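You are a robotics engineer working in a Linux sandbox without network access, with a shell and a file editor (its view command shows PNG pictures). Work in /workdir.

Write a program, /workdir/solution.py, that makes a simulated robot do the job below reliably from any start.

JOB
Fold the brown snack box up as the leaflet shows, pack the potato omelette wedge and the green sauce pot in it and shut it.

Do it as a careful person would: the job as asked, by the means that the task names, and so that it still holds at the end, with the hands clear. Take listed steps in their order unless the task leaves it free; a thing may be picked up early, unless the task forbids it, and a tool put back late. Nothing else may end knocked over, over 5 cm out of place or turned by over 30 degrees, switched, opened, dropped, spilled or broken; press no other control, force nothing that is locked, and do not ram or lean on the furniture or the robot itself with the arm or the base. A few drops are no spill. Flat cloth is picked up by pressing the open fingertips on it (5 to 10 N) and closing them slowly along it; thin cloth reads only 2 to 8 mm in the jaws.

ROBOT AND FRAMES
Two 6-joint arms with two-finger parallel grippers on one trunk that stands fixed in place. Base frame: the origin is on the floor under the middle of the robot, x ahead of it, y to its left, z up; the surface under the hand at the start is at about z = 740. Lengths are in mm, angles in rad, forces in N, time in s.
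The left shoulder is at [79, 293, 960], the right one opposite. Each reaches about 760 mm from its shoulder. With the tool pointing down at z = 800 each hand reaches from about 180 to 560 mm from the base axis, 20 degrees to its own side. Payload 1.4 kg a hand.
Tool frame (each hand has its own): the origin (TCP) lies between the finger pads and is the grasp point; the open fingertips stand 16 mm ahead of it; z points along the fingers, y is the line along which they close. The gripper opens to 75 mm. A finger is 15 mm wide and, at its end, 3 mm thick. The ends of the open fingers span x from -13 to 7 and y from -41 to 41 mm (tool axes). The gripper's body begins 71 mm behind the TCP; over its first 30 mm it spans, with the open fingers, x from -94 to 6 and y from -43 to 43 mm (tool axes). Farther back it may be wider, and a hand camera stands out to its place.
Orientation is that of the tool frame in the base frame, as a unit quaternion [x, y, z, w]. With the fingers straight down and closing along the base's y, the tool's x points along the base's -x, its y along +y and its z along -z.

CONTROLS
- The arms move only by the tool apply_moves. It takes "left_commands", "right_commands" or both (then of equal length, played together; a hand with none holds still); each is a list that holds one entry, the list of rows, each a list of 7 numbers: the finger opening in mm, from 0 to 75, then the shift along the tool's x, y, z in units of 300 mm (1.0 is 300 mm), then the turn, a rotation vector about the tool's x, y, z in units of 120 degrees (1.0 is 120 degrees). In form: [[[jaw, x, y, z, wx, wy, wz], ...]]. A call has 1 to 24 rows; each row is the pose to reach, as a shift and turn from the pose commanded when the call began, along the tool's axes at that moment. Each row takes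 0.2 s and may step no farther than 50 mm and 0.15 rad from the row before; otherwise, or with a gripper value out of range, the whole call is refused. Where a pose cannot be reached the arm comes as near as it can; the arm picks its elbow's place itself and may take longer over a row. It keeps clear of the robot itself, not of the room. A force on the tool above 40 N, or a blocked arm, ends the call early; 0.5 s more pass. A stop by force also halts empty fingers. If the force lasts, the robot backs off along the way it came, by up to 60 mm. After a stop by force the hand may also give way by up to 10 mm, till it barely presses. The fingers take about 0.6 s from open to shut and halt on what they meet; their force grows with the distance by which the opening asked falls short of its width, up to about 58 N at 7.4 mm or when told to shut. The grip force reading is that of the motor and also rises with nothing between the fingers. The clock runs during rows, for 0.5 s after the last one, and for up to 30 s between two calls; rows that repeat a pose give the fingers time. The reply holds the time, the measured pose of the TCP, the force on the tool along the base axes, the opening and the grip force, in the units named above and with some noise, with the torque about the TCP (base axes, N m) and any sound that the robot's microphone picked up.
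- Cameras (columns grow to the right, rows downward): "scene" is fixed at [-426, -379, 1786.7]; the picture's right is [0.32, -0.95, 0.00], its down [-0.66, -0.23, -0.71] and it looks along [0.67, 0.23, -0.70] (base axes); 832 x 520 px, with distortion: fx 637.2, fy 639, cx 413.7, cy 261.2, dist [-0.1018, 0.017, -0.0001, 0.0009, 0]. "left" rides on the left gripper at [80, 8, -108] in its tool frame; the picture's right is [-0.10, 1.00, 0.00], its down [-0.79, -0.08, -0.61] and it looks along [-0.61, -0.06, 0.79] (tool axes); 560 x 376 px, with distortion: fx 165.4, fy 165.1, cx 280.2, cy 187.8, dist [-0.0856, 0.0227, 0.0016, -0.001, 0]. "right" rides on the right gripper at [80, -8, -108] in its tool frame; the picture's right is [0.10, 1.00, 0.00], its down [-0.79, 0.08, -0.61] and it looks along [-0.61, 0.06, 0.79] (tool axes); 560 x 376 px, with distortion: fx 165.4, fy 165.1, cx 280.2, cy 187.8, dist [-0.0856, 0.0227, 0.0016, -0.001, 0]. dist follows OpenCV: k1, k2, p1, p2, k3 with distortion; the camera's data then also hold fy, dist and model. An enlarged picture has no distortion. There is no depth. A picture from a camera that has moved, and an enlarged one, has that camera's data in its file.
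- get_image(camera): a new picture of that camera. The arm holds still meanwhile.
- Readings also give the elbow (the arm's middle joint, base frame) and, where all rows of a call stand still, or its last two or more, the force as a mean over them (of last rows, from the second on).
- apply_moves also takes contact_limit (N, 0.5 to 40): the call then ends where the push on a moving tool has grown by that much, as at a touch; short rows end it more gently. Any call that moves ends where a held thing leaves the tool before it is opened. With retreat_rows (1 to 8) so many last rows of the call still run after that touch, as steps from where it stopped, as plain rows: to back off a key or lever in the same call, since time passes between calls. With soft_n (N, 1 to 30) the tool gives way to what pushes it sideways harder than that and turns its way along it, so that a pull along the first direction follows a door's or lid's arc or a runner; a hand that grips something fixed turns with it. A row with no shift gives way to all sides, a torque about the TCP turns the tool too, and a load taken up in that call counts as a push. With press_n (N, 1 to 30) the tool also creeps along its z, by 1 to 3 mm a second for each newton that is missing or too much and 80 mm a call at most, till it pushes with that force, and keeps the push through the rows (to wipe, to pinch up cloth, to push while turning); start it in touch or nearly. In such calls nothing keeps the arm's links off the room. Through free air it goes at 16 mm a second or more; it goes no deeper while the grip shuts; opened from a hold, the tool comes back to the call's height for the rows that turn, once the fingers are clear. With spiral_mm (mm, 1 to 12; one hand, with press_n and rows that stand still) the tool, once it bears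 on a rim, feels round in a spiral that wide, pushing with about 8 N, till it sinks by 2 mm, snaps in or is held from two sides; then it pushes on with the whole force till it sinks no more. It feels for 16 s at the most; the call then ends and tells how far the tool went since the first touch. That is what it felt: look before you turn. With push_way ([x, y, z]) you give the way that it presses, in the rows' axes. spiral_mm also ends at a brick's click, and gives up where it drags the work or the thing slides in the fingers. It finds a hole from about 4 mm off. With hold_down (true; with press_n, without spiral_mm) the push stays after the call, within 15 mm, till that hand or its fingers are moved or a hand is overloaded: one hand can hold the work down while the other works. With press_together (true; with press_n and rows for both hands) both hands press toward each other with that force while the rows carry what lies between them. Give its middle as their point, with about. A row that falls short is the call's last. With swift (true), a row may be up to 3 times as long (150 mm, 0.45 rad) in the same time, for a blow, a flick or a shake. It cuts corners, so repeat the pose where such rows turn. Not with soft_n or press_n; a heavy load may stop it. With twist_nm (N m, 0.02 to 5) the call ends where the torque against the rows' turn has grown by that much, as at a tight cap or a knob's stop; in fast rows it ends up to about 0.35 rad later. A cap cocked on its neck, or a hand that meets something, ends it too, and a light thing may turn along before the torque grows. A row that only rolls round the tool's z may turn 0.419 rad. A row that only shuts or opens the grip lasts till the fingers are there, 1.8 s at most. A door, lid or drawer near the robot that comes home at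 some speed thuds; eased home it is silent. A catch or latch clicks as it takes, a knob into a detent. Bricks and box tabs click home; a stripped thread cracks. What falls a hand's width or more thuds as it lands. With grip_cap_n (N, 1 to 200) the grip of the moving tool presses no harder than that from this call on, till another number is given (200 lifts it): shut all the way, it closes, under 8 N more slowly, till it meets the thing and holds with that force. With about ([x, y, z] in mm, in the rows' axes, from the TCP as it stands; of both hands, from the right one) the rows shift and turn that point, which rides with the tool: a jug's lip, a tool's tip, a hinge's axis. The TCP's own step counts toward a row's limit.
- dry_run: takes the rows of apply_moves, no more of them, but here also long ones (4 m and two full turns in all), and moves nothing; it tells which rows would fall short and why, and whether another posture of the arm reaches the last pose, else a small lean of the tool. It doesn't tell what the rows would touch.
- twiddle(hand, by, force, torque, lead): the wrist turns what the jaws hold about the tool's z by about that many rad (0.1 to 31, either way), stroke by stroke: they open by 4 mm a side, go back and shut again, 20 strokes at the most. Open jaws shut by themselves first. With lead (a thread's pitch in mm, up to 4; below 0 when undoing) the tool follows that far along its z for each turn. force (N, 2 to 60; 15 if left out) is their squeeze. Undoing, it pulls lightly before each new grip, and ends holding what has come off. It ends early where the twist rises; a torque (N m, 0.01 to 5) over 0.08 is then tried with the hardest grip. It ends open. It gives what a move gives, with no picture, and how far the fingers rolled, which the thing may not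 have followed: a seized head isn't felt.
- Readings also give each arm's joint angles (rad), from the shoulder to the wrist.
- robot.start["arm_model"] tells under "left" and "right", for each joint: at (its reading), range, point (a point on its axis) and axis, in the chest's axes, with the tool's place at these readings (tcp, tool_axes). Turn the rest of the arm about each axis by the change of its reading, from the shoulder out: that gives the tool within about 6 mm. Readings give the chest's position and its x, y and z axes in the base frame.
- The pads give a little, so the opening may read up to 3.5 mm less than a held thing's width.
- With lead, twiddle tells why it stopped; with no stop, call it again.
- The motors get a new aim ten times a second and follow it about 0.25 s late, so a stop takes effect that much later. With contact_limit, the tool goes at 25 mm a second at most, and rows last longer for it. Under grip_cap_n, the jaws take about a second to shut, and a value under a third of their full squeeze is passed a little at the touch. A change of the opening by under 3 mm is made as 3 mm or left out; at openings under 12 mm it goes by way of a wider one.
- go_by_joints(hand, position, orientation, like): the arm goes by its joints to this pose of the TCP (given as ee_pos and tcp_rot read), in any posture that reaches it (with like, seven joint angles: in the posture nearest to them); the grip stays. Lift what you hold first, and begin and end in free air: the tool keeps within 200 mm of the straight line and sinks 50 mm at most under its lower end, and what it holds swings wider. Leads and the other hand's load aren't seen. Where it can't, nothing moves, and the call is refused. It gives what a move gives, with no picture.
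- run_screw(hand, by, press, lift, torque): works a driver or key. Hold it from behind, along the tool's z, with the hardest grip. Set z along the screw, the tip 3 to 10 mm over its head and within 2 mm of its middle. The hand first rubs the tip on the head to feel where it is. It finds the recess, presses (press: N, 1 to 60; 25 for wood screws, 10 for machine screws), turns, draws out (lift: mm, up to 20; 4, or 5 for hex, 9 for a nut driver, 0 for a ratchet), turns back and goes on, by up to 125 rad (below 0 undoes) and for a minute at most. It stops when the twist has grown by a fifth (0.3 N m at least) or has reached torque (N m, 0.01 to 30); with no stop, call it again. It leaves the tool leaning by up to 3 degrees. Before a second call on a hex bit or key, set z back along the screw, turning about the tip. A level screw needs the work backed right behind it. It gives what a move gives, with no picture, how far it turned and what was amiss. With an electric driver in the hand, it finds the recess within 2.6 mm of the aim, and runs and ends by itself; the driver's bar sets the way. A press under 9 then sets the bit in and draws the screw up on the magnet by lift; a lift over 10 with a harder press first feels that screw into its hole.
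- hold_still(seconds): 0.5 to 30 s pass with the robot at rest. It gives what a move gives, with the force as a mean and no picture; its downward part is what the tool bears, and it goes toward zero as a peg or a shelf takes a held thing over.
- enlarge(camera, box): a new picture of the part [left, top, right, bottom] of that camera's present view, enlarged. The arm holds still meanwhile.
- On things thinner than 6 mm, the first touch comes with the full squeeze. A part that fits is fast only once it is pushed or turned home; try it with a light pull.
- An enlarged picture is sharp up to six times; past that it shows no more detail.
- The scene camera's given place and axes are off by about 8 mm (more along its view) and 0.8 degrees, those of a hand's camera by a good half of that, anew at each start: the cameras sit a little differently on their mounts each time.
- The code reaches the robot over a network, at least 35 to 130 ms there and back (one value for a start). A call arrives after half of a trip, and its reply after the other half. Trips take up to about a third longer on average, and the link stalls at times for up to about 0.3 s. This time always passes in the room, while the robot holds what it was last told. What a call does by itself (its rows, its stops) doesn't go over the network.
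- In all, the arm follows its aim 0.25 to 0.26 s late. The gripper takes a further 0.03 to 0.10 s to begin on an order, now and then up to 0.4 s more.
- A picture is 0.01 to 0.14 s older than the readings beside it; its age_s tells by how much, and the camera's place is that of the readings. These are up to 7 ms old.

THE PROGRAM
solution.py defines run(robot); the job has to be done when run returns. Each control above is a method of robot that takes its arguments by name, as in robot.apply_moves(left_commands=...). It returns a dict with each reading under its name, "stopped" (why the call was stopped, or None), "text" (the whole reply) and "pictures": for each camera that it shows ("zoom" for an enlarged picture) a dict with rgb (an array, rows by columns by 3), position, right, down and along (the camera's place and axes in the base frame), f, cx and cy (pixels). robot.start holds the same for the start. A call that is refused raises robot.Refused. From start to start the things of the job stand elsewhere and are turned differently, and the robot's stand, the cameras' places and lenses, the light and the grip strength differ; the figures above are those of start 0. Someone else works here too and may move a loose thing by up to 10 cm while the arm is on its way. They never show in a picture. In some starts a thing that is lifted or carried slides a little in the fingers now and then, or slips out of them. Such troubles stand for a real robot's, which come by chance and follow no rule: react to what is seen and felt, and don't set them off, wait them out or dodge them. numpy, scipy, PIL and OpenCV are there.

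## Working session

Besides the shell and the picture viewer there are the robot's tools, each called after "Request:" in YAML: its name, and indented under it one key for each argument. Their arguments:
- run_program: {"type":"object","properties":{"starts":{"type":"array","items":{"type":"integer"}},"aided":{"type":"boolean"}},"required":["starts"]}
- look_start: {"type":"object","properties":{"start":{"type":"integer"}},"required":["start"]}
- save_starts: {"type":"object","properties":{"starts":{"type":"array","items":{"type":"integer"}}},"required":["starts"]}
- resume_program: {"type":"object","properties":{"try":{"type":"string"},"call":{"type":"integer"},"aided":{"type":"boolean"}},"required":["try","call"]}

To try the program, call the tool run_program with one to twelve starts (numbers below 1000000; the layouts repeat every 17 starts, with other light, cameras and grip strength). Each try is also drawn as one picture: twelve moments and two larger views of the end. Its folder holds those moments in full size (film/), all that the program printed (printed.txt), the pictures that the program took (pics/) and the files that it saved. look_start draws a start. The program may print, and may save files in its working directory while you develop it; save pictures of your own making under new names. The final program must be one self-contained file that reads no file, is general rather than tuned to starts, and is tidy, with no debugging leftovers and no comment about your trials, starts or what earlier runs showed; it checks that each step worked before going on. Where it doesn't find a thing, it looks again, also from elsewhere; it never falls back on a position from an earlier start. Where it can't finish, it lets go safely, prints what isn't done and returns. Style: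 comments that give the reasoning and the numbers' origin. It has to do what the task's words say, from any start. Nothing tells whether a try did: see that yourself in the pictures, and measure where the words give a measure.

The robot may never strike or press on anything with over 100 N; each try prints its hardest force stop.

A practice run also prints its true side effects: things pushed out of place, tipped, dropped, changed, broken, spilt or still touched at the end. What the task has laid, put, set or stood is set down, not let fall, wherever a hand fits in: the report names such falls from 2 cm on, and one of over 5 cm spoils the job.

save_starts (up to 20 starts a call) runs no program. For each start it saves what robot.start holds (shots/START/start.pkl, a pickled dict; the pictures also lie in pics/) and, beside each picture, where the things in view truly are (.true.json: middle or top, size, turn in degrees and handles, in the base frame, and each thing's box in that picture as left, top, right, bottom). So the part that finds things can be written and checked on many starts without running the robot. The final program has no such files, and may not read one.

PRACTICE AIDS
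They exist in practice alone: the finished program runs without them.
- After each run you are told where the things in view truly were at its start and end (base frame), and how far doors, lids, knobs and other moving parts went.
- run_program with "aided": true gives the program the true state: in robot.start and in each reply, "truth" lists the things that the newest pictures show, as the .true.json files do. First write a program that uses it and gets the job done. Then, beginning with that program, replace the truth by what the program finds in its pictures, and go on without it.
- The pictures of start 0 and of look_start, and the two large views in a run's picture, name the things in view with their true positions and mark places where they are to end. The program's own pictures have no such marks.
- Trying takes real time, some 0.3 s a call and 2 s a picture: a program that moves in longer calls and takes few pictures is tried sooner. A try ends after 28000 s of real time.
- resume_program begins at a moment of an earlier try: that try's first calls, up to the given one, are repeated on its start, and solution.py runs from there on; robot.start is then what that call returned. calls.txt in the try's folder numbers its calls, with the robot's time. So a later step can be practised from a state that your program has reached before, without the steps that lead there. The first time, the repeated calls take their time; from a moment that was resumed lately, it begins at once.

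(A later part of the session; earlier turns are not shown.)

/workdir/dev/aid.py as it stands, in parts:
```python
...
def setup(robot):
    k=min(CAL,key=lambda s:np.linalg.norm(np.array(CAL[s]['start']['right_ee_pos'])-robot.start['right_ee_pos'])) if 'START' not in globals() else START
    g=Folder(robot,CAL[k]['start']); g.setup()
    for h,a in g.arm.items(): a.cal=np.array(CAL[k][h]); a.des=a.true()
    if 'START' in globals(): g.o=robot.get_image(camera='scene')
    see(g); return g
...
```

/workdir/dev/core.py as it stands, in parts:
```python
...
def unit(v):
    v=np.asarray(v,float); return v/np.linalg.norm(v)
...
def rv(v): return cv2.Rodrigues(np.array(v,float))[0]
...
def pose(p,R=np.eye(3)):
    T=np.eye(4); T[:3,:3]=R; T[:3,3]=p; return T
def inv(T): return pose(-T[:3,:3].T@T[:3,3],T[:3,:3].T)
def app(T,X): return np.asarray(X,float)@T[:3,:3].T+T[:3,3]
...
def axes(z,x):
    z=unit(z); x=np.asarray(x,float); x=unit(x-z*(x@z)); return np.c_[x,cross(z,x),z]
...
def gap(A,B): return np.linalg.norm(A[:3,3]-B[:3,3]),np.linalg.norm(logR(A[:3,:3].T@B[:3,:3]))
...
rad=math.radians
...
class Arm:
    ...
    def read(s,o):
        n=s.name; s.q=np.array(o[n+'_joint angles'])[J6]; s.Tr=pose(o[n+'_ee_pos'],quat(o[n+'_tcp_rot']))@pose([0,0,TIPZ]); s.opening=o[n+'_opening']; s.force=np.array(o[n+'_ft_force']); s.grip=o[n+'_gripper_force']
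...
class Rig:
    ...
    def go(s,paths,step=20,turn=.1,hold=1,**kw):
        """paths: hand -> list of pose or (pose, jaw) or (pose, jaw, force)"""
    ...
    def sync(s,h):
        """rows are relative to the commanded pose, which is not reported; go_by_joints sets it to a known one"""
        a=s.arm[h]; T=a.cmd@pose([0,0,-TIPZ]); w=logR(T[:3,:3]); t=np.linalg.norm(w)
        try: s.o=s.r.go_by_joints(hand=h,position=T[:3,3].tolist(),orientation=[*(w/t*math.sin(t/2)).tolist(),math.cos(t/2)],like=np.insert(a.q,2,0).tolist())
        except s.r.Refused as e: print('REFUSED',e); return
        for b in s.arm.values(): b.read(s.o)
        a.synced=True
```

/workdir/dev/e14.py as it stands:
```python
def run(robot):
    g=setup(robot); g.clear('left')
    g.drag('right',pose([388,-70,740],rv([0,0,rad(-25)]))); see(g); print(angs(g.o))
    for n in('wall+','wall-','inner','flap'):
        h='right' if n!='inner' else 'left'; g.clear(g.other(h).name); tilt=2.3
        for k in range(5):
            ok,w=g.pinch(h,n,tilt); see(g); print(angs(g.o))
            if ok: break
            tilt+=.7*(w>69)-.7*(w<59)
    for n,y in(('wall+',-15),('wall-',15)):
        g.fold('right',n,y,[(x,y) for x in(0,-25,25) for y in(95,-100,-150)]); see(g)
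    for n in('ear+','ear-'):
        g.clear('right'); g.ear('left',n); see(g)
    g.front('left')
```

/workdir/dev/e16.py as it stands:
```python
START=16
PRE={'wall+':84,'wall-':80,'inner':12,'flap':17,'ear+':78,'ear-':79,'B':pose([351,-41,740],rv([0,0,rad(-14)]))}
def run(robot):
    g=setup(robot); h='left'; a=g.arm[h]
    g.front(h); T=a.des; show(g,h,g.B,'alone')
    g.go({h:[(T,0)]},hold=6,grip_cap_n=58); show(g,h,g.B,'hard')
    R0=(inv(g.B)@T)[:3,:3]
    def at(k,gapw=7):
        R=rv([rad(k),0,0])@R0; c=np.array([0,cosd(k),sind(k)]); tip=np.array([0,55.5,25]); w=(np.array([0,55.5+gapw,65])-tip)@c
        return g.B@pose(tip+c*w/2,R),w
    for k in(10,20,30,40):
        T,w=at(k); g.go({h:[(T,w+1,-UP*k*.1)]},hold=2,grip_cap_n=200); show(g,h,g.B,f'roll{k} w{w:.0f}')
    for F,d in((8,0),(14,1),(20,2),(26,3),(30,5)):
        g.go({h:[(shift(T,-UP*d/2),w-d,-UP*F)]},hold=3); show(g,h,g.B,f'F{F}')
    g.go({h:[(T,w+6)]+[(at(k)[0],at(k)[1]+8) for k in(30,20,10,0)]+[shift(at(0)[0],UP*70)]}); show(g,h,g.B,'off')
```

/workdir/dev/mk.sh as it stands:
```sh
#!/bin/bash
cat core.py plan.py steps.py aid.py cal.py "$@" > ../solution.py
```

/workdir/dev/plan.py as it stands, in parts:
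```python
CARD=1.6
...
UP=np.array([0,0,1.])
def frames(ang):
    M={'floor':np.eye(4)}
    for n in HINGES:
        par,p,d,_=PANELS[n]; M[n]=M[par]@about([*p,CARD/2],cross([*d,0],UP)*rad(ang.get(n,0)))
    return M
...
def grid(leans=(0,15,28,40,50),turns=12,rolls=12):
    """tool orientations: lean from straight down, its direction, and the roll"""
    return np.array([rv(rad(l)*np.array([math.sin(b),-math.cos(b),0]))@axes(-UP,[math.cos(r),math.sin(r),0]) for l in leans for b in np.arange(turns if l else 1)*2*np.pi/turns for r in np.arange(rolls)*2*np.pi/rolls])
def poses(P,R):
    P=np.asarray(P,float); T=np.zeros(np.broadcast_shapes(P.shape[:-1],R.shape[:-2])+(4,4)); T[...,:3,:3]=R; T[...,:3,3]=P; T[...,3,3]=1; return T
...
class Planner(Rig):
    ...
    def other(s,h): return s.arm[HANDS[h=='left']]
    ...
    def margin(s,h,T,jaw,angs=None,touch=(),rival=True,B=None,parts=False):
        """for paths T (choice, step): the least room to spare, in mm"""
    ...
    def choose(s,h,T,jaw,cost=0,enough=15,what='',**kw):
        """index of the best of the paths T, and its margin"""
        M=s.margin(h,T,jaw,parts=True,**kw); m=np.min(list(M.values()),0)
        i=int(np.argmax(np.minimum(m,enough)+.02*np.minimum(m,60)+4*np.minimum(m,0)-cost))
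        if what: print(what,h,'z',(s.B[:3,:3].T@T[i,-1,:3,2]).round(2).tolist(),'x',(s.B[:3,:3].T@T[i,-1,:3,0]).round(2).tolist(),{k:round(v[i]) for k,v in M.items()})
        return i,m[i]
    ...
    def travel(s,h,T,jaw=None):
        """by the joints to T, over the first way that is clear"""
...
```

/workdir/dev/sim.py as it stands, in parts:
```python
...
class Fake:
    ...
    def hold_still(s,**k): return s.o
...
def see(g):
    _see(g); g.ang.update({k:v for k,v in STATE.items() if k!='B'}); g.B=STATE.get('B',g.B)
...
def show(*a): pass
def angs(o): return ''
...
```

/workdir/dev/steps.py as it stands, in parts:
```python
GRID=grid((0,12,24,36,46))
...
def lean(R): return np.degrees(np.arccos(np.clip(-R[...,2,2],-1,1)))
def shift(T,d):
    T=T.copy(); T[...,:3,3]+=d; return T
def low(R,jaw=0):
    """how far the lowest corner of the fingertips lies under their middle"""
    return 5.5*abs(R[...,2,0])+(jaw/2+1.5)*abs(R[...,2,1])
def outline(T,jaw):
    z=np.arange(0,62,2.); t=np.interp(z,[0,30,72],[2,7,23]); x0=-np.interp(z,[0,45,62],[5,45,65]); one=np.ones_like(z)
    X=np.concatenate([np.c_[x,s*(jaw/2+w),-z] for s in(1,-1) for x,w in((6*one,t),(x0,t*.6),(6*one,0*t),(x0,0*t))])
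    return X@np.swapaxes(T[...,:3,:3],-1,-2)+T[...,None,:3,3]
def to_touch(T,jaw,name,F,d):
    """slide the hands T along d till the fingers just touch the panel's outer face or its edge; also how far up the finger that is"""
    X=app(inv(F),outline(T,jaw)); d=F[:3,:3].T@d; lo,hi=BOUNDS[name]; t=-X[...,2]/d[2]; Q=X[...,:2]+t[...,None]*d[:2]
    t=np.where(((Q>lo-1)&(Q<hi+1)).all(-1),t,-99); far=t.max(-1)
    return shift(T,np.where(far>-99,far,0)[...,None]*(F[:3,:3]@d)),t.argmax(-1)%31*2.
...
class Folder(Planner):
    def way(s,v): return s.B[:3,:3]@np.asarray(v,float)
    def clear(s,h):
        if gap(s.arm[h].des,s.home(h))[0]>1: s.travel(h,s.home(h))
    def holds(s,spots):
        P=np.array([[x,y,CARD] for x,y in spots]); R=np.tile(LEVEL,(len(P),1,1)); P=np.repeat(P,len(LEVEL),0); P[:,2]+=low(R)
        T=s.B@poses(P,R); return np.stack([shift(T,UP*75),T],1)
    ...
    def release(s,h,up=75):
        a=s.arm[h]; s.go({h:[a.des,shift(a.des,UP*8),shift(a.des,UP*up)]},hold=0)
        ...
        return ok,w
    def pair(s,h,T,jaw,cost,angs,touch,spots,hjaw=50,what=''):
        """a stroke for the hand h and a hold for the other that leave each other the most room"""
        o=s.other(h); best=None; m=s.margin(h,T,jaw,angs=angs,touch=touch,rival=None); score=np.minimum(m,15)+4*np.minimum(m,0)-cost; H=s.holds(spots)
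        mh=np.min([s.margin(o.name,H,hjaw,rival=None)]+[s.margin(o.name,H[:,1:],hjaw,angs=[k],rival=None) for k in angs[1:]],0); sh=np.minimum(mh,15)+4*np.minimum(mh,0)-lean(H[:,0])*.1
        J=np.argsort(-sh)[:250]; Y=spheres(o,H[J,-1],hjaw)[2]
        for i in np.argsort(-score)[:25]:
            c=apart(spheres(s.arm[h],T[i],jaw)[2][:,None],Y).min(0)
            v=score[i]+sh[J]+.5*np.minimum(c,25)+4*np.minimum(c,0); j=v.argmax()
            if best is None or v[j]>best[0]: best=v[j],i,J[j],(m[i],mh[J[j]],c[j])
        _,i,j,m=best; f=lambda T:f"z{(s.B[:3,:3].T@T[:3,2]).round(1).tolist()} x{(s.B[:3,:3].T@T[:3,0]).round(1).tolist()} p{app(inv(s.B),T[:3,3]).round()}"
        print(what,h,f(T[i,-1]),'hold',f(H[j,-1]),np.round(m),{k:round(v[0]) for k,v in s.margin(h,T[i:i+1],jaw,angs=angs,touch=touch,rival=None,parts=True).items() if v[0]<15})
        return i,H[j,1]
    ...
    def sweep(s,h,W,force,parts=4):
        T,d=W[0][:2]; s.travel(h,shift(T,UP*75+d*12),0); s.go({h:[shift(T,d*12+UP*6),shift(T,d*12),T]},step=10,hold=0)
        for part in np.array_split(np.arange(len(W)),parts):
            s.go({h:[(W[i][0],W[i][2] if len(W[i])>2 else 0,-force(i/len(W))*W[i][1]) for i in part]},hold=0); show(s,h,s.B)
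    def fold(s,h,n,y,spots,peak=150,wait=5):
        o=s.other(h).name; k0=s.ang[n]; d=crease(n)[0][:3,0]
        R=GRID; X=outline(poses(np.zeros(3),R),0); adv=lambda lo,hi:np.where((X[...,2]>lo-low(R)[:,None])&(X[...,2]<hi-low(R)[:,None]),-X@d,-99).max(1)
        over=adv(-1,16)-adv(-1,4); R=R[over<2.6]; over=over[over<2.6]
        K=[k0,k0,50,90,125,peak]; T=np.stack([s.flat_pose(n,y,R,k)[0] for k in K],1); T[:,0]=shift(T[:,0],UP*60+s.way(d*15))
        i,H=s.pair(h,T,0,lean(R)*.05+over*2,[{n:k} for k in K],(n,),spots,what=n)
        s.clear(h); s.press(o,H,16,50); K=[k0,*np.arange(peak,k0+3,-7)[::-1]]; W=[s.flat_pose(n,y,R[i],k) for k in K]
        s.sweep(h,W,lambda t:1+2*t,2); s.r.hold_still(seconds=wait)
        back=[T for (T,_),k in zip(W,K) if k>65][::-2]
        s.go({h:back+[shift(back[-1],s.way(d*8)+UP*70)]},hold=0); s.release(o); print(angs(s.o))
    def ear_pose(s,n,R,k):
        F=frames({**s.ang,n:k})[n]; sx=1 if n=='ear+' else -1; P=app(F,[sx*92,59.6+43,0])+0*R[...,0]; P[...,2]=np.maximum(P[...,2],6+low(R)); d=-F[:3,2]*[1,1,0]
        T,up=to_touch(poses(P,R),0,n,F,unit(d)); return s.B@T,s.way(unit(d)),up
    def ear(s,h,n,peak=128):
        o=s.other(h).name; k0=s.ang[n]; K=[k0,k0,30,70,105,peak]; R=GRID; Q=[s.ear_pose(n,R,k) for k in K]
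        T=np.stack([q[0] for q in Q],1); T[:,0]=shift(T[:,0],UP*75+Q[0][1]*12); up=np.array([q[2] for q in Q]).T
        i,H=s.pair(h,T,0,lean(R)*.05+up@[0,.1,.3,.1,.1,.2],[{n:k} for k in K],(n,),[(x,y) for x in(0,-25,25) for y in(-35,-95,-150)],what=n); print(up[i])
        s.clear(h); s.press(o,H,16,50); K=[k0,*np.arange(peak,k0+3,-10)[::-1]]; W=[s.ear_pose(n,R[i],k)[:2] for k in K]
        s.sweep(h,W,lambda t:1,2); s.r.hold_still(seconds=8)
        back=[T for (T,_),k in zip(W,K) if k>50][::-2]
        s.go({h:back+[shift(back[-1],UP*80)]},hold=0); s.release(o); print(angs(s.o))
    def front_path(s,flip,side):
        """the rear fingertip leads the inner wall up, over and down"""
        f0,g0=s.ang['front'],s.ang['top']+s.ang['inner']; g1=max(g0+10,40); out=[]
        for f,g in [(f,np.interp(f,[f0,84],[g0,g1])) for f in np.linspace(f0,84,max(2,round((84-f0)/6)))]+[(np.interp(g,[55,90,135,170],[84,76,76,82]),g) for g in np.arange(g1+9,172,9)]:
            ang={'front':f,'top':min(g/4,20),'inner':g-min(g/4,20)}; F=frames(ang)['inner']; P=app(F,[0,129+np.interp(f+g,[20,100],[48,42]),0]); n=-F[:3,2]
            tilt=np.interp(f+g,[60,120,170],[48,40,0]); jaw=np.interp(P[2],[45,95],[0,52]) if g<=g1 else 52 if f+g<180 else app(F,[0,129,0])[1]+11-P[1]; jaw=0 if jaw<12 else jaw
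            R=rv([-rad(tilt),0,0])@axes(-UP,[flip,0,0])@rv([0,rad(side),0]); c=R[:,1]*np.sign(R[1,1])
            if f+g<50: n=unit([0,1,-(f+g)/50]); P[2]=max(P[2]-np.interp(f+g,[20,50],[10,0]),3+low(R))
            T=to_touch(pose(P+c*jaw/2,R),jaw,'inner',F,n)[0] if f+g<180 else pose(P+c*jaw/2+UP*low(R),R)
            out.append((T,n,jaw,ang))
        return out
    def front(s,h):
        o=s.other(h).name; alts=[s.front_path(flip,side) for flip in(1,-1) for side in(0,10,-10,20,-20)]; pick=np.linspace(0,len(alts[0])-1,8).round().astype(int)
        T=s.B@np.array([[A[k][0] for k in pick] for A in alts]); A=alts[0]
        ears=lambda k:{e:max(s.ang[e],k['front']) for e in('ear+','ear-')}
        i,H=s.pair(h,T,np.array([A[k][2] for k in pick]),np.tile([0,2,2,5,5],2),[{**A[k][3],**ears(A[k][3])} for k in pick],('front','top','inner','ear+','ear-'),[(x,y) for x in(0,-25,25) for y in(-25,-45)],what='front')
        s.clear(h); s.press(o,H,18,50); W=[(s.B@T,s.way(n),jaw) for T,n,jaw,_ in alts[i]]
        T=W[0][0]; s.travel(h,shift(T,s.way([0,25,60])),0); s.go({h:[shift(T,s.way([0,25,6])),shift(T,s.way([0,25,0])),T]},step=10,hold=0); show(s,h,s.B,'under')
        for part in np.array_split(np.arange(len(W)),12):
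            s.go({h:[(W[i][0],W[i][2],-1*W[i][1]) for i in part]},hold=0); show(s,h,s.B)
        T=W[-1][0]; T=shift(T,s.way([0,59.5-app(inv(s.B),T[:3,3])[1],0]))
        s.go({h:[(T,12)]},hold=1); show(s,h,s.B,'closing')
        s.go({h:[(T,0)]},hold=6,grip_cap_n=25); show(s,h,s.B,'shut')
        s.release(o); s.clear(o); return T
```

```bash
cd /workdir; cut -c1-170 $(ls -d runs/* | tail -1)/printed.txt | head -14
```

```text
front left z[0.2, -0.0, -1.0] x[-1.0, -0.0, -0.2] p[-0. 67. 30.] hold z[0.0, 0.6, -0.8] x[-0.0, -0.8, -0.6] p[  0. -45.   5.] [15. 20. 24.] {}
t449 under l p [ -2. 181.   2.] err [-2. -0. -2.] jaw 0 G 46 | ear+=78 ear-=79 flap=17 inner=12 wall+=84 wall-=80 box 351 -41 741 166 t0
t450  l p [ -2. 170.  29.] err [-2. -0. -2.] jaw 0 G 46 | ear+=78 ear-=79 flap=17 front=6 inner=22 top=6 wall+=84 wall-=80 box 351 -41 741 166 t0
t451  l p [ -3. 155.  60.] err [-3. -2. -1.] jaw 30 G 0 | ear+=78 ear-=79 flap=17 front=27 inner=26 top=9 wall+=84 wall-=80 box 351 -41 741 166 t0
t452  l p [ -2. 129.  79.] err [-2. -2.  1.] jaw 52 G 0 | ear+=81 ear-=79 flap=17 front=50 inner=26 top=9 wall+=81 wall-=79 box 351 -41 741 166 t0
t454  l p [-4. 90. 86.] err [-4. -2. -2.] jaw 52 G 0 | ear+=86 ear-=85 flap=17 front=73 inner=25 top=8 wall+=79 wall-=77 box 351 -41 741 166 t0
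t455  l p [-1. 65. 88.] err [-1. -2. -0.] jaw 52 G 0 | ear+=89 ear-=89 flap=17 front=88 inner=24 top=8 wall+=79 wall-=77 box 351 -41 741 166 t0
t456  l p [-1. 58. 88.] err [-1. -3.  2.] jaw 52 G 0 | ear+=92 ear-=94 flap=17 front=91 inner=30 top=11 wall+=80 wall-=77 box 351 -41 741 166 t0
t457  l p [-0. 57. 84.] err [-0. -4.  3.] jaw 52 G 0 | ear+=95 ear-=96 flap=17 front=91 inner=36 top=14 wall+=80 wall-=78 box 351 -41 741 166 t0
t458  l p [ 0. 55. 80.] err [ 0. -6.  5.] jaw 52 G 0 | ear+=95 ear-=98 flap=17 front=91 inner=51 top=15 wall+=80 wall-=78 box 351 -41 741 166 t0
t459  l p [ 1. 55. 75.] err [ 1. -6. 13.] jaw 52 G 0 | ear+=95 ear-=98 flap=17 front=91 inner=64 top=10 wall+=80 wall-=79 box 351 -41 741 166 t0
t460  l p [ 1. 53. 70.] err [  1. -10.  21.] jaw 49 G 1 | ear+=95 ear-=98 flap=17 front=91 inner=72 top=8 wall+=80 wall-=80 box 351 -41 741 166 t0
t461  l p [ 1. 49. 66.] err [  1. -16.  28.] jaw 40 G 1 | ear+=95 ear-=98 flap=17 front=91 inner=78 top=7 wall+=81 wall-=80 box 351 -41 741 166 t0
t462  l p [ 2. 48. 64.] err [  2. -19.  34.] jaw 28 G 6 | ear+=96 ear-=98 flap=17 front=91 inner=81 top=7 wall+=81 wall-=81 box 351 -41 741 166 t0
```

```bash
cd /workdir/dev
python - <<'E'
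s=open('steps.py').read()
s=s.replace("def pair(s,h,T,jaw,cost,angs,touch,spots,hjaw=50,what=''):","def pair(s,h,T,jaw,cost,angs,touch,H,hjaw=50,what='',htouch=()):").replace("-cost; H=s.holds(spots)","-cost")
s=s.replace("[s.margin(o.name,H,hjaw,rival=None)]+[s.margin(o.name,H[:,1:],hjaw,angs=[k],rival=None)","[s.margin(o.name,H,hjaw,rival=None,touch=htouch)]+[s.margin(o.name,H[:,1:],hjaw,angs=[k],rival=None,touch=htouch)")
s=s.replace("(n,),spots,what=n)","(n,),s.holds(spots),what=n)").replace("[(x,y) for x in(0,-25,25) for y in(-25,-45)],what='front')","s.holds([(x,y) for x in(0,-25,25) for y in(-25,-45)]),what='front')")
s=s.replace("peak=150,wait=5","peak=159,wait=7").replace("lambda t:1+2*t,2","lambda t:1+3*t,2")
a=s.index("    def ear_pose"); b=s.index("    def front_path")
s=s[:a]+'''    def ear_pose(s,n,R,k):
        F=frames({'wall'+n[3]:88,n:k})[n]; sx=1 if n=='ear+' else -1; P=app(F,[sx*105,59.6+42,0])+0*R[...,0]; d=unit(-F[:3,2]*[1,1,0])
        T,up=to_touch(poses(P,R),0,n,F,d); return s.B@T,s.way(d),up
    def ear(s,h,n,peak=150):
        o=s.other(h).name; k0=s.ang[n]; K=[k0,k0,30,70,110,peak]; R=GRID; Q=[s.ear_pose(n,R,k) for k in K]; w='wall'+n[3]; sx=1 if n=='ear+' else -1
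        T=np.stack([q[0] for q in Q],1); T[:,0]=shift(T[:,0],UP*60+Q[0][1]*12); up=np.array([q[2] for q in Q]).T
        G=np.array([rv([0,sx*rad(2),0])@axes(-UP,[0,f,0])@rv([0,rad(l),0]) for f in(1,-1) for l in(0,15,-15,28,-28,40,-40)])
        H=s.B@np.concatenate([poses(np.c_[0*G[:,0,0]+sx*81,0*G[:,0,0]+y,CARD+low(G)],G) for y in(-42,-25)]); H=np.stack([shift(H,UP*75),H],1)
        i,H=s.pair(h,T,0,lean(R)*.05+up.mean(1)*.1,[{n:k,w:88} for k in K],(n,),H,36,what=n,htouch=(w,)); print(up[i])
        s.clear(h); s.travel(o,shift(H,UP*75-s.way([sx*5,0,0])),40); s.go({o:[shift(H,UP*20-s.way([sx*3,0,0])),shift(H,UP*4)]},hold=0)
        s.go({o:[(shift(H,UP*4),10),(H,3),(H,0,-UP*4),(H,0,-UP*10)]},hold=3); show(s,o,s.B,'grip'); s.ang[w]=88
        K=[k0,*np.arange(peak,k0+3,-10)[::-1]]; W=[s.ear_pose(n,R[i],k)[:2] for k in K]
        s.sweep(h,W,lambda t:1.5,3); s.r.hold_still(seconds=8)
        back=[T for (T,_),k in zip(W,K) if k>60][::-2]
        s.go({h:back+[shift(back[-1],UP*70)]},hold=0); s.clear(h); s.go({o:[H,(H,30),(H,30),shift(H,UP*80)]},hold=0); print(angs(s.o))
'''+s[b:]
open('steps.py','w').write(s)
s=open('e16.py').read()
s=s.replace("PRE={'wall+':84,'wall-':80,'inner':12,'flap':17,'ear+':78,'ear-':79,'B':pose([351,-41,740],rv([0,0,rad(-14)]))}","PRE={'wall+':22,'wall-':13,'inner':12,'flap':17,'B':pose([394,-64,740],rv([0,0,rad(-19)]))}")
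s=s.replace("""    g.front(h);""","""    for n,y in(('wall+',-15),('wall-',15)):
        g.fold('right',n,y,[(x,y) for x in(0,-25,25) for y in(95,-100,-150)]); see(g)
    for n in('ear+','ear-'):
        g.ear('left',n); see(g)
    g.front(h);""")
a=s.index("    R0=(inv")
s=s[:a]
open('e16.py','w').write(s)
E
./mk.sh e16.py; python sim.py 16 2>&1 | tail -14 | cut -c1-250
```

```text
wall+ right z[0.0, 0.4, -0.9] x[-1.0, 0.0, 0.0] p[ 39. -15.  21.] hold z[0.0, 0.0, -1.0] x[0.7, 0.7, 0.0] p[-25.  95.   2.] [35. 20. 35.] {}

wall- right z[0.0, 0.2, -1.0] x[-0.0, -1.0, -0.2] p[-38. -15.  20.] hold z[-0.0, -0.5, -0.9] x[-0.0, -0.9, 0.5] p[25. 95.  4.] [ 3. 13.  1.] {'trunk': 3}

ear+ left z[0.5, -0.3, -0.8] x[-0.1, -1.0, 0.3] p[57. 26. 26.] hold z[-0.0, 0.6, -0.8] x[-0.0, -0.8, -0.6] p[ 81. -42.   5.] [17. 19. 29.] {}
[52. 52. 36.  0.  0.  0.]

ear- left z[-0.0, -0.2, -1.0] x[-0.9, -0.5, 0.1] p[-55.  27.  26.] hold z[0.0, 0.6, -0.8] x[0.0, -0.8, -0.6] p[-81. -42.   5.] [15. 19. 14.] {'box': 15}
[30. 30. 14. 34.  0.  0.]

front left z[0.3, -0.0, -0.9] x[-0.9, 0.0, -0.3] p[ 0. 67. 30.] hold z[0.0, 0.6, -0.8] x[-0.0, -0.8, -0.6] p[  0. -45.   5.] [ 8. 20. 26.] {'table': 14, 'wedge': 8}
calls 65 cpu 7
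```

Request:
resume_program:
  try: "028_start16"
  call: 75
  aided: true

```text
start 16: the program ran to its end; ended at 456 s after 72 calls; force stops 0; side effects: snack box front is still touched; snack box inner is still touched; picture: runs/033_start16/film.png
truly, at the start (base frame, mm): brown snack box middle [454.0, -51.0, 741.0], turned 165.0 degrees; potato omelette wedge middle [543.0, 170.0, 752.0], turned -49.0 degrees; brown snack box inside top [454.0, -53.0, 742.0], turned 165.0 degrees; green sauce pot middle [644.0, 100.0, 752.0], turned -161.0 degrees; brown snack box lid flap middle [383.0, -310.0, 741.0], turned to 0.0 degrees (shut 90.0, open 0.0); leaflet middle [599.0, -357.0, 873.0], turned -139.0 degrees; brown snack box lid middle [406.0, -228.0, 741.0], turned to -0.0 degrees (shut 90.0, open 0.0); brown snack box back wall middle [429.0, -141.0, 741.0], turned to -0.0 degrees (shut 90.0, open 0.0)
truly, at the end (base frame, mm): brown snack box middle [394.0, -63.0, 741.0], turned 160.0 degrees; potato omelette wedge middle [543.0, 170.0, 752.0], turned -49.0 degrees; brown snack box inside top [394.0, -64.0, 742.0], turned 160.0 degrees; green sauce pot middle [644.0, 100.0, 752.0], turned -161.0 degrees; brown snack box wall top middle [414.0, -7.0, 804.0], turned to 53.7 degrees (shut 90.0, open 0.0); brown snack box inner wall middle [414.0, -9.0, 775.0], turned to 125.9 degrees (shut 90.0, open 0.0); brown snack box front wall middle [415.0, -5.0, 772.0], turned to 90.4 degrees (shut 90.0, open 0.0); brown snack box right ear middle [366.0, 11.0, 772.0], turned to 90.0 degrees (shut 90.0, open 0.0); brown snack box left ear middle [463.0, -24.0, 772.0], turned to 90.0 degrees (shut 90.0, open 0.0); brown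 snack box right side wall middle [318.0, -35.0, 772.0], turned to 89.7 degrees (shut 90.0, open 0.0); brown snack box left side wall middle [470.0, -90.0, 772.0], turned to 89.7 degrees (shut 90.0, open 0.0); brown snack box back wall middle [362.0, -151.0, 741.0], turned to -0.0 degrees (shut 90.0, open 0.0); brown snack box lid middle [332.0, -235.0, 741.0], turned to -0.0 degrees (shut 90.0, open 0.0); brown snack box lid flap middle [304.0, -314.0, 749.0], turned to 16.9 degrees (shut 90.0, open 0.0); leaflet middle [599.0, -357.0, 873.0], turned -139.0 degrees
truly, parts that move: brown snack box lid flap turns from 90 (shut) to 0 (open) degrees: 0 at the start, 0 to 16.9 on the way, 16.9 at the end; brown snack box lid turns from 90 (shut) to 0 (open) degrees: -0 at the start, -0 to -0 on the way, -0 at the end; brown snack box back wall turns from 90 (shut) to 0 (open) degrees: -0 at the start, -0.1 to -0 on the way, -0 at the end; brown snack box left side wall turns from 90 (shut) to 0 (open) degrees: 21.8 at the start, 21.8 to 159.4 on the way, 89.7 at the end; brown snack box right side wall turns from 90 (shut) to 0 (open) degrees: 13.2 at the start, 13.1 to 153.4 on the way, 89.7 at the end; brown snack box front wall turns from 90 (shut) to 0 (open) degrees: 0 at the start, 0 to 90.4 on the way, 90.4 at the end; brown snack box left ear turns from 90 (shut) to 0 (open) degrees: 0 at the start, -52.7 to 154.4 on the way, 90 at the end; brown snack box right ear turns from 90 (shut) to 0 (open) degrees: 0 at the start, -27.5 to 162.4 on the way, 90 at the end
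 'wedge': 7}
t428 under l p [ -2. 182.   3.] err [-2. -0. -1.] jaw 0 G 46 | ear+=92 ear-=96 flap=17 inner=12 wall+=88 wall-=88 box 394 -63 741 160 t0
t429  l p [ -1. 170.  29.] err [-1. -1. -2.] jaw 0 G 46 | ear+=92 ear-=96 flap=17 front=6 inner=22 top=6 wall+=88 wall-=88 box 394 -63 741 160 t0
t431  l p [ -2. 154.  60.] err [-2. -2. -1.] jaw 30 G 0 | ear+=92 ear-=96 flap=17 front=28 inner=26 top=9 wall+=88 wall-=88 box 394 -63 741 160 t0
t432  l p [ -1. 128.  78.] err [-1. -4.  0.] jaw 52 G 0 | ear+=92 ear-=96 flap=17 front=51 inner=25 top=9 wall+=88 wall-=88 box 394 -63 741 160 t0
t433  l p [-4. 91. 86.] err [-4. -3. -2.] jaw 52 G 0 | ear+=92 ear-=96 flap=17 front=74 inner=24 top=8 wall+=88 wall-=88 box 394 -63 741 160 t0
t434  l p [-5. 65. 85.] err [-5. -3. -3.] jaw 52 G 0 | ear+=92 ear-=96 flap=17 front=90 inner=23 top=7 wall+=88 wall-=88 box 394 -63 741 160 t0
t435  l p [-4. 61. 87.] err [-4. -1.  1.] jaw 52 G 0 | ear+=92 ear-=96 flap=17 front=90 inner=30 top=12 wall+=88 wall-=88 box 394 -63 741 160 t0
t436  l p [-3. 58. 85.] err [-3. -4.  3.] jaw 52 G 0 | ear+=92 ear-=96 flap=17 front=90 inner=38 top=15 wall+=88 wall-=88 box 394 -63 741 160 t0
t438  l p [-0. 57. 80.] err [-0. -5.  4.] jaw 52 G 0 | ear+=92 ear-=96 flap=17 front=90 inner=53 top=16 wall+=88 wall-=88 box 394 -63 741 160 t0
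t438  l p [ 0. 56. 67.] err [ 0. -5.  4.] jaw 52 G 0 | ear+=92 ear-=96 flap=17 front=90 inner=77 top=15 wall+=88 wall-=88 box 394 -63 741 160 t0
t440  l p [-1. 62. 52.] err [-1. -1.  1.] jaw 49 G 0 | ear+=89 ear-=90 flap=17 front=86 inner=110 top=15 wall+=88 wall-=88 box 394 -63 741 160 t0
t441  l p [ 0. 61. 41.] err [ 0. -3.  2.] jaw 41 G 0 | ear+=90 ear-=90 flap=17 front=89 inner=129 top=13 wall+=89 wall-=89 box 394 -63 741 160 t0
t442  l p [ 1. 60. 35.] err [ 1. -7.  5.] jaw 28 G 1 | ear+=90 ear-=90 flap=17 front=90 inner=139 top=16 wall+=90 wall-=90 box 394 -63 741 160 t0
t443 closing l p [ 1. 57. 35.] err [ 1. -3.  4.] jaw 13 G 5 | ear+=90 ear-=90 flap=17 front=90 inner=134 top=31 wall+=90 wall-=90 box 394 -62 741 160 t0
t445 shut l p [ 1. 59. 35.] err [ 1. -0.  4.] jaw 5 G 22 | ear+=90 ear-=90 flap=17 front=90 inner=127 top=53 wall+=90 wall-=90 box 394 -62 741 160 t0
t454 alone l p [ 1. 59. 35.] err [ 1. -1.  4.] jaw 6 G 23 | ear+=90 ear-=90 flap=17 front=90 inner=126 top=54 wall+=90 wall-=90 box 394 -63 741 160 t0
t456 hard l p [ 1. 59. 35.] err [ 1. -1.  4.] jaw 5 G 60 | ear+=90 ear-=90 flap=17 front=90 inner=126 top=54 wall+=90 wall-=90 box 394 -63 741 160 t0
```

```bash
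cd /workdir; cut -c1-170 $(ls -d runs/* | tail -1)/printed.txt | head -22
```

```text
wall+ right z[0.0, 0.4, -0.9] x[-1.0, 0.0, 0.0] p[ 39. -15.  21.] hold z[0.0, 0.0, -1.0] x[0.5, 0.9, 0.0] p[-25.  95.   2.] [34. 20. 28.] {}
t293  r p [ 78. -17.  44.] err [-11.  -2.  -4.] jaw 0 G 41 | flap=17 inner=12 wall+=102 wall-=13 box 394 -64 741 161 t0
t295  r p [ 36. -20.  24.] err [-3. -5.  3.] jaw 0 G 41 | ear+=-20 flap=17 inner=12 wall+=154 wall-=13 box 394 -64 741 161 t0
ear+=-25 flap=17 inner=12 wall+=94 wall-=13 box 394 -64 741 161 t0
wall- right z[0.0, 0.2, -1.0] x[-0.0, -1.0, -0.2] p[-38. -15.  20.] hold z[-0.0, -0.5, -0.9] x[-0.0, -0.9, 0.5] p[25. 95.  4.] [ 3. 13.  1.] {'trunk': 3}
t331  r p [-96. -16.  53.] err [-1. -1.  5.] jaw 0 G 41 | ear+=-25 flap=17 inner=12 wall+=94 wall-=76 box 394 -64 741 161 t0
t334  r p [-38. -15.  25.] err [ 1. -0.  5.] jaw 0 G 41 | ear+=-25 ear-=-12 flap=17 inner=12 wall+=94 wall-=149 box 394 -64 741 161 t0
ear+=-25 ear-=-12 flap=17 inner=12 wall+=94 wall-=90 box 394 -64 741 161 t0
ear+ left z[0.3, -0.5, -0.8] x[-0.1, -0.9, 0.5] p[57. 25. 26.] hold z[-0.0, 0.6, -0.8] x[-0.0, -0.8, -0.6] p[ 81. -42.   5.] [15. 19. 36.] {}
[46. 46. 30.  0.  0.  0.]
t356 grip r p [ 82. -44.   5.] err [ 1. -2. -0.] jaw 1 G 59 | ear+=-25 ear-=-12 flap=17 inner=12 wall+=88 wall-=90 box 395 -64 741 161 t0
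t364  l p [ 63. 100.  20.] err [-7. -1. -6.] jaw 0 G 46 | ear+=36 ear-=-12 flap=17 inner=12 wall+=88 wall-=90 box 395 -64 741 161 t0
t366  l p [36. 61. 25.] err [-4. -5. -1.] jaw 0 G 46 | ear+=95 ear-=-12 flap=17 inner=12 wall+=88 wall-=90 box 395 -64 741 161 t0
t368  l p [62. 23. 31.] err [ 4. -2.  5.] jaw 0 G 46 | ear+=154 ear-=-12 flap=17 inner=12 wall+=88 wall-=90 box 395 -64 741 161 t0
ear+=92 ear-=-12 flap=17 inner=12 wall+=88 wall-=90 box 395 -64 741 161 t0
ear- left z[-0.0, -0.6, -0.8] x[-0.9, -0.4, 0.3] p[-55.  27.  26.] hold z[0.0, 0.5, -0.9] x[0.0, -0.9, -0.5] p[-81. -42.   4.] [17. 22. 36.] {}
[26. 26. 12.  0.  0.  0.]
t390 grip r p [-83. -45.   4.] err [-2. -3.  0.] jaw 1 G 60 | ear+=92 ear-=-12 flap=17 inner=12 wall+=88 wall-=88 box 393 -63 741 160 t0
t397  l p [-55.  93.  27.] err [ 3. -2.  2.] jaw 0 G 46 | ear+=92 ear-=45 flap=17 inner=12 wall+=88 wall-=88 box 394 -63 741 160 t0
t399  l p [-40.  53.  28.] err [-1. -4.  2.] jaw 0 G 46 | ear+=92 ear-=106 flap=17 inner=12 wall+=88 wall-=88 box 394 -63 741 160 t0
t401  l p [-63.  24.  23.] err [-8. -2. -2.] jaw 0 G 46 | ear+=92 ear-=162 flap=17 inner=12 wall+=88 wall-=88 box 394 -63 741 160 t0
ear+=92 ear-=96 flap=17 inner=12 wall+=88 wall-=88 box 394 -63 741 160 t0
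```

```bash
cd /workdir/dev; tail -3 ../runs/033_start16/calls.txt; cat > e17.py <<'E'
START=16
PRE={'wall+':90,'wall-':90,'ear+':90,'ear-':90,'front':90,'top':54,'inner':126,'flap':17,'B':pose([394,-63,740],rv([0,0,rad(-20)]))}
def run(robot):
    g=setup(robot); h='right'; a=g.arm[h]; l=g.arm['left']; l.jaw=0
    R=grid((24,36,46,55)); R=R[R[:,1,2]>.25]; T=[]
    for x in(-62,62):
        T.append(poses(np.array([x,59.5,67])+R[:,:,2]*6,R))
    T=np.concatenate(T); X=outline(T,0); over=np.where(abs(X[...,1]-59.5)<3,67-X[...,2],-9).max(1); T=g.B@shift(T,over[:,None]*UP)
    P=np.stack([shift(T,UP*40),T],1); i,m=g.choose(h,P,0,cost=over*.3,touch=('front','top','inner','ear+','ear-'),what='ridge'); T=T[i]; print(app(inv(g.B),T[:3,3]),over[i])
    g.travel(h,shift(T,UP*40),0); g.go({h:[shift(T,UP*8),shift(T,UP*3),T]}); show(g,h,g.B,'touch')
    for F in(4,8,12,16,20,24):
        g.go({h:[(T,0,-UP*F)]},hold=3); show(g,h,g.B,f'F{F}')
    g.go({h:[(T,0,-UP*4)]},hold=1); l.synced=True
    g.go({'left':[(l.des,0)]},hold=4,grip_cap_n=4); show(g,'left',g.B,'light')
    for F in(8,12,16,20,24,28):
        g.go({h:[(T,0,-UP*F)]},hold=3); show(g,h,g.B,f'F{F}')
    g.release(h,40); show(g,h,g.B,'up')
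    g.go({'left':[(l.des,40),(l.des,40),(l.des,40),shift(l.des,UP*60)]},hold=4,grip_cap_n=200); show(g,'left',g.B,'off')
E
./mk.sh e17.py; python sim.py 16 2>&1 | tail -14 | cut -c1-250
```

```text
145 451.0 s apply_moves
146 454.2 s apply_moves
147 456.2 s apply_moves
ridge right z [-0.2, 0.35, -0.91] x [-0.04, -0.94, -0.35] {'reach': 102, 'table': 71, 'room': 99, 'trunk': 99, 'pot': 99, 'wedge': 99, 'box': 14, 'rival': 99}
[-63.2  61.6  52.5] -9.0
Traceback (most recent call last):
  File "/workdir/dev/sim.py", line 34, in <module>
    t=time.time(); r=Fake(int(sys.argv[1])); run(r); print('calls',r.n,'cpu',round(time.time()-t))
                                             ~~~^^^
  File "<string>", line 431, in run
  File "<string>", line 91, in go
RuntimeError: UNREACH left [ 249.7  472.2 1040.2] 34 [-0.64, 0.13, 1.36, 1.54, 1.58, -0.64]
```

```bash
cd /workdir/dev; sed -i 's/cost=over\*.3/cost=abs(over-6)*.5/' e17.py; ./mk.sh e17.py; python sim.py 16 2>&1 | head -3 | cut -c1-250
```

```text
ridge right z [0.2, 0.35, -0.91] x [0.52, -0.83, -0.2] {'reach': 151, 'table': 87, 'room': 99, 'trunk': 75, 'pot': 99, 'wedge': 99, 'box': 16, 'rival': 99}
[-60.8  61.6  68.2] 6.701482675083007
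Traceback (most recent call last):
```

Request:
resume_program:
  try: "033_start16"
  call: 147
  aided: true

```text
start 16: the program ran to its end; ended at 487 s after 20 calls; force stops 0; side effects: none; picture: runs/034_start16/film.png
truly, at the start (base frame, mm): brown snack box middle [454.0, -51.0, 741.0], turned 165.0 degrees; potato omelette wedge middle [543.0, 170.0, 752.0], turned -49.0 degrees; brown snack box inside top [454.0, -53.0, 742.0], turned 165.0 degrees; green sauce pot middle [644.0, 100.0, 752.0], turned -161.0 degrees; brown snack box lid flap middle [383.0, -310.0, 741.0], turned to 0.0 degrees (shut 90.0, open 0.0); leaflet middle [599.0, -357.0, 873.0], turned -139.0 degrees; brown snack box lid middle [406.0, -228.0, 741.0], turned to -0.0 degrees (shut 90.0, open 0.0); brown snack box back wall middle [429.0, -141.0, 741.0], turned to -0.0 degrees (shut 90.0, open 0.0)
truly, at the end (base frame, mm): brown snack box middle [389.0, -69.0, 741.0], turned 160.0 degrees; potato omelette wedge middle [543.0, 170.0, 752.0], turned -49.0 degrees; brown snack box inside top [388.0, -70.0, 742.0], turned 160.0 degrees; green sauce pot middle [644.0, 100.0, 752.0], turned -161.0 degrees; brown snack box inner wall middle [414.0, -2.0, 804.0], turned to 75.7 degrees (shut 90.0, open 0.0); brown snack box wall top middle [424.0, 25.0, 792.0], turned to 33.9 degrees (shut 90.0, open 0.0); brown snack box front wall middle [417.0, 7.0, 765.0], turned to 51.7 degrees (shut 90.0, open 0.0); brown snack box left ear middle [458.0, -31.0, 772.0], turned to 89.0 degrees (shut 90.0, open 0.0); brown snack box right ear middle [361.0, 5.0, 772.0], turned to 89.0 degrees (shut 90.0, open 0.0); brown snack box left side wall middle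 [465.0, -97.0, 772.0], turned to 89.7 degrees (shut 90.0, open 0.0); brown snack box right side wall middle [313.0, -41.0, 772.0], turned to 89.7 degrees (shut 90.0, open 0.0); brown snack box back wall middle [356.0, -156.0, 741.0], turned to -0.0 degrees (shut 90.0, open 0.0); brown snack box lid middle [325.0, -240.0, 741.0], turned to 0.0 degrees (shut 90.0, open 0.0); leaflet middle [599.0, -357.0, 873.0], turned -139.0 degrees; brown snack box lid flap middle [296.0, -319.0, 749.0], turned to 16.9 degrees (shut 90.0, open 0.0)
truly, parts that move: brown snack box lid flap turns from 90 (shut) to 0 (open) degrees: 0 at the start, 0 to 16.9 on the way, 16.9 at the end; brown snack box lid turns from 90 (shut) to 0 (open) degrees: -0 at the start, -0 to -0 on the way, 0 at the end; brown snack box back wall turns from 90 (shut) to 0 (open) degrees: -0 at the start, -0.1 to -0 on the way, -0 at the end; brown snack box left side wall turns from 90 (shut) to 0 (open) degrees: 21.8 at the start, 21.8 to 159.4 on the way, 89.7 at the end; brown snack box right side wall turns from 90 (shut) to 0 (open) degrees: 13.2 at the start, 13.1 to 153.4 on the way, 89.7 at the end; brown snack box front wall turns from 90 (shut) to 0 (open) degrees: 0 at the start, 0 to 90.4 on the way, 51.7 at the end; brown snack box left ear turns from 90 (shut) to 0 (open) degrees: 0 at the start, -52.7 to 154.4 on the way, 89 at the end; brown snack box right ear turns from 90 (shut) to 0 (open) degrees: 0 at the start, -27.5 to 162.4 on the way, 89 at the end
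: row 10 (row 10: the arm would meet the other arm; short by 7.0 mm and 0.017 rad)']
t462 touch r p [57. 69. 66.] err [-3.  6. -3.] jaw 0 G 42 | ear+=90 ear-=90 flap=17 front=90 inner=126 top=54 wall+=90 wall-=90 box 394 -63 741 160 t0
t464 F4 r p [56. 68. 61.] err [-3.  5. -8.] jaw 0 G 43 | ear+=90 ear-=90 flap=17 front=90 inner=126 top=54 wall+=90 wall-=90 box 394 -63 741 160 t0
t465 F8 r p [57. 68. 59.] err [ -3.   4. -10.] jaw 0 G 43 | ear+=90 ear-=90 flap=17 front=90 inner=126 top=54 wall+=90 wall-=90 box 394 -63 741 160 t0
t466 F12 r p [57. 68. 58.] err [ -3.   4. -11.] jaw 0 G 42 | ear+=90 ear-=90 flap=17 front=90 inner=126 top=54 wall+=90 wall-=90 box 394 -63 741 160 t0
t468 F16 r p [57. 68. 57.] err [ -2.   4. -12.] jaw 0 G 43 | ear+=90 ear-=90 flap=17 front=90 inner=126 top=54 wall+=90 wall-=90 box 394 -63 741 160 t0
t469 F20 r p [57. 67. 55.] err [ -2.   3. -13.] jaw 0 G 42 | ear+=90 ear-=90 flap=17 front=90 inner=126 top=54 wall+=90 wall-=90 box 394 -63 741 160 t0
t470 F24 r p [57. 67. 54.] err [ -2.   3. -15.] jaw 0 G 42 | ear+=90 ear-=90 flap=17 front=90 inner=126 top=54 wall+=90 wall-=90 box 394 -63 741 160 t0
t473 light l p [ 1. 58. 35.] err [ 0. -0. -0.] jaw 6 G 7 | ear+=90 ear-=90 flap=17 front=90 inner=125 top=54 wall+=90 wall-=90 box 394 -63 741 160 t0
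t475 F8 r p [57. 68. 59.] err [-2.  4. -9.] jaw 0 G 42 | ear+=90 ear-=90 flap=17 front=90 inner=125 top=55 wall+=90 wall-=90 box 394 -63 741 160 t0
t476 F12 r p [57. 68. 58.] err [ -2.   4. -11.] jaw 0 G 42 | ear+=90 ear-=90 flap=17 front=90 inner=124 top=55 wall+=90 wall-=90 box 394 -63 741 160 t0
t478 F16 r p [57. 67. 57.] err [ -2.   3. -12.] jaw 0 G 42 | ear+=90 ear-=90 flap=17 front=90 inner=124 top=56 wall+=90 wall-=90 box 394 -63 741 160 t0
t479 F20 r p [57. 67. 55.] err [ -2.   4. -14.] jaw 0 G 42 | ear+=90 ear-=90 flap=17 front=90 inner=123 top=56 wall+=90 wall-=90 box 394 -63 741 160 t0
t480 F24 r p [57. 67. 54.] err [ -2.   3. -15.] jaw 0 G 42 | ear+=90 ear-=90 flap=17 front=90 inner=118 top=62 wall+=90 wall-=90 box 394 -63 741 160 t0
t482 F28 r p [56. 65. 51.] err [ -3.   1. -17.] jaw 0 G 42 | ear+=90 ear-=90 flap=17 front=90 inner=118 top=61 wall+=90 wall-=90 box 394 -63 741 160 t0
t484 up r p [ 59.  71. 104.] err [-1.  7. -5.] jaw 0 G 42 | ear+=90 ear-=90 flap=17 front=90 inner=120 top=60 wall+=90 wall-=90 box 394 -63 741 160 t0
t486 off l p [ 1. 56. 87.] err [ 0. -1. -7.] jaw 40 G 0 | ear+=89 ear-=89 flap=17 front=52 inner=76 top=34 wall+=90 wall-=90 box 389 -69 741 160 t0
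```

```bash
cd /workdir/dev
cat > e17.py <<'E'
START=16
PRE={'wall+':90,'wall-':90,'ear+':90,'ear-':90,'front':90,'top':54,'inner':126,'flap':17,'B':pose([394,-63,740],rv([0,0,rad(-20)]))}
def run(robot):
    g=setup(robot); h='right'; a=g.arm[h]; l=g.arm['left']; l.jaw=0
    L=g.B@pose([-36,59.7,30],axes(-UP,[-1,0,0])@rv([0,rad(-33),0])); print(L[:3,2])
    if gap(l.des,L)[0]>80: g.travel('left',L)
    g.sync('left'); g.go({'left':[(l.des,14),(l.des,14)]},grip_cap_n=200); g.go({'left':[(L,14)]},step=8,turn=.06); g.go({'left':[(L,0)]},hold=5,grip_cap_n=25); show(g,'left',g.B,'moved')
    R=np.array([rv([rad(b),0,0])@rv([0,rad(c),0])@axes(-UP,[0,f,0]) for b in(10,20,30) for c in(0,10,20,30,-10,-20) for f in(1,-1)])
    T=g.B@poses(np.array([64,58,67]),R)
    P=np.stack([shift(T,UP*40),T],1); i,m=g.choose(h,P,0,cost=lean(R)*.1,touch=('front','top','inner','ear+','ear-','wall+'),what='ridge'); T=T[i]
    g.travel(h,shift(T,UP*40),0); g.go({h:[shift(T,UP*8),shift(T,UP*3),T]}); show(g,h,g.B,'touch')
    g.go({'left':[(l.des,0)]},hold=4,grip_cap_n=4); show(g,'left',g.B,'light')
    for F in(4,8,12,16,20,24,28,32):
        g.go({h:[(T,0,-UP*F)]},hold=3); show(g,h,g.B,f'F{F}')
    g.go({h:[(T,0,-UP*20)]},hold=1); g.go({'left':[(l.des,9)]},hold=4,grip_cap_n=200); show(g,'left',g.B,'loose')
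    for F in(24,28,32):
        g.go({h:[(T,0,-UP*F)]},hold=3); show(g,h,g.B,f'F{F}')
    g.go({'left':[(l.des,0)]},hold=5,grip_cap_n=25); show(g,'left',g.B,'tight')
    g.release(h,40); show(g,h,g.B,'up')
    g.go({'left':[(l.des,40),(l.des,40),(l.des,40),shift(l.des,UP*60)]},hold=4,grip_cap_n=200); show(g,'left',g.B,'off')
E
./mk.sh e17.py; python sim.py 16 2>&1 | head -8 | cut -c1-250
```

```text
[ 0.5 -0.2 -0.8]
TIGHT travel left {'table': 47, 'room': 98, 'trunk': 82, 'pot': 99, 'wedge': 80, 'box': -4, 'rival': 99}
ridge right z [-0.17, 0.34, -0.93] x [-0.0, -0.94, -0.34] {'reach': 26, 'table': 86, 'room': 99, 'trunk': 99, 'pot': 99, 'wedge': 99, 'box': 73, 'rival': 22}
calls 23 cpu 1
```

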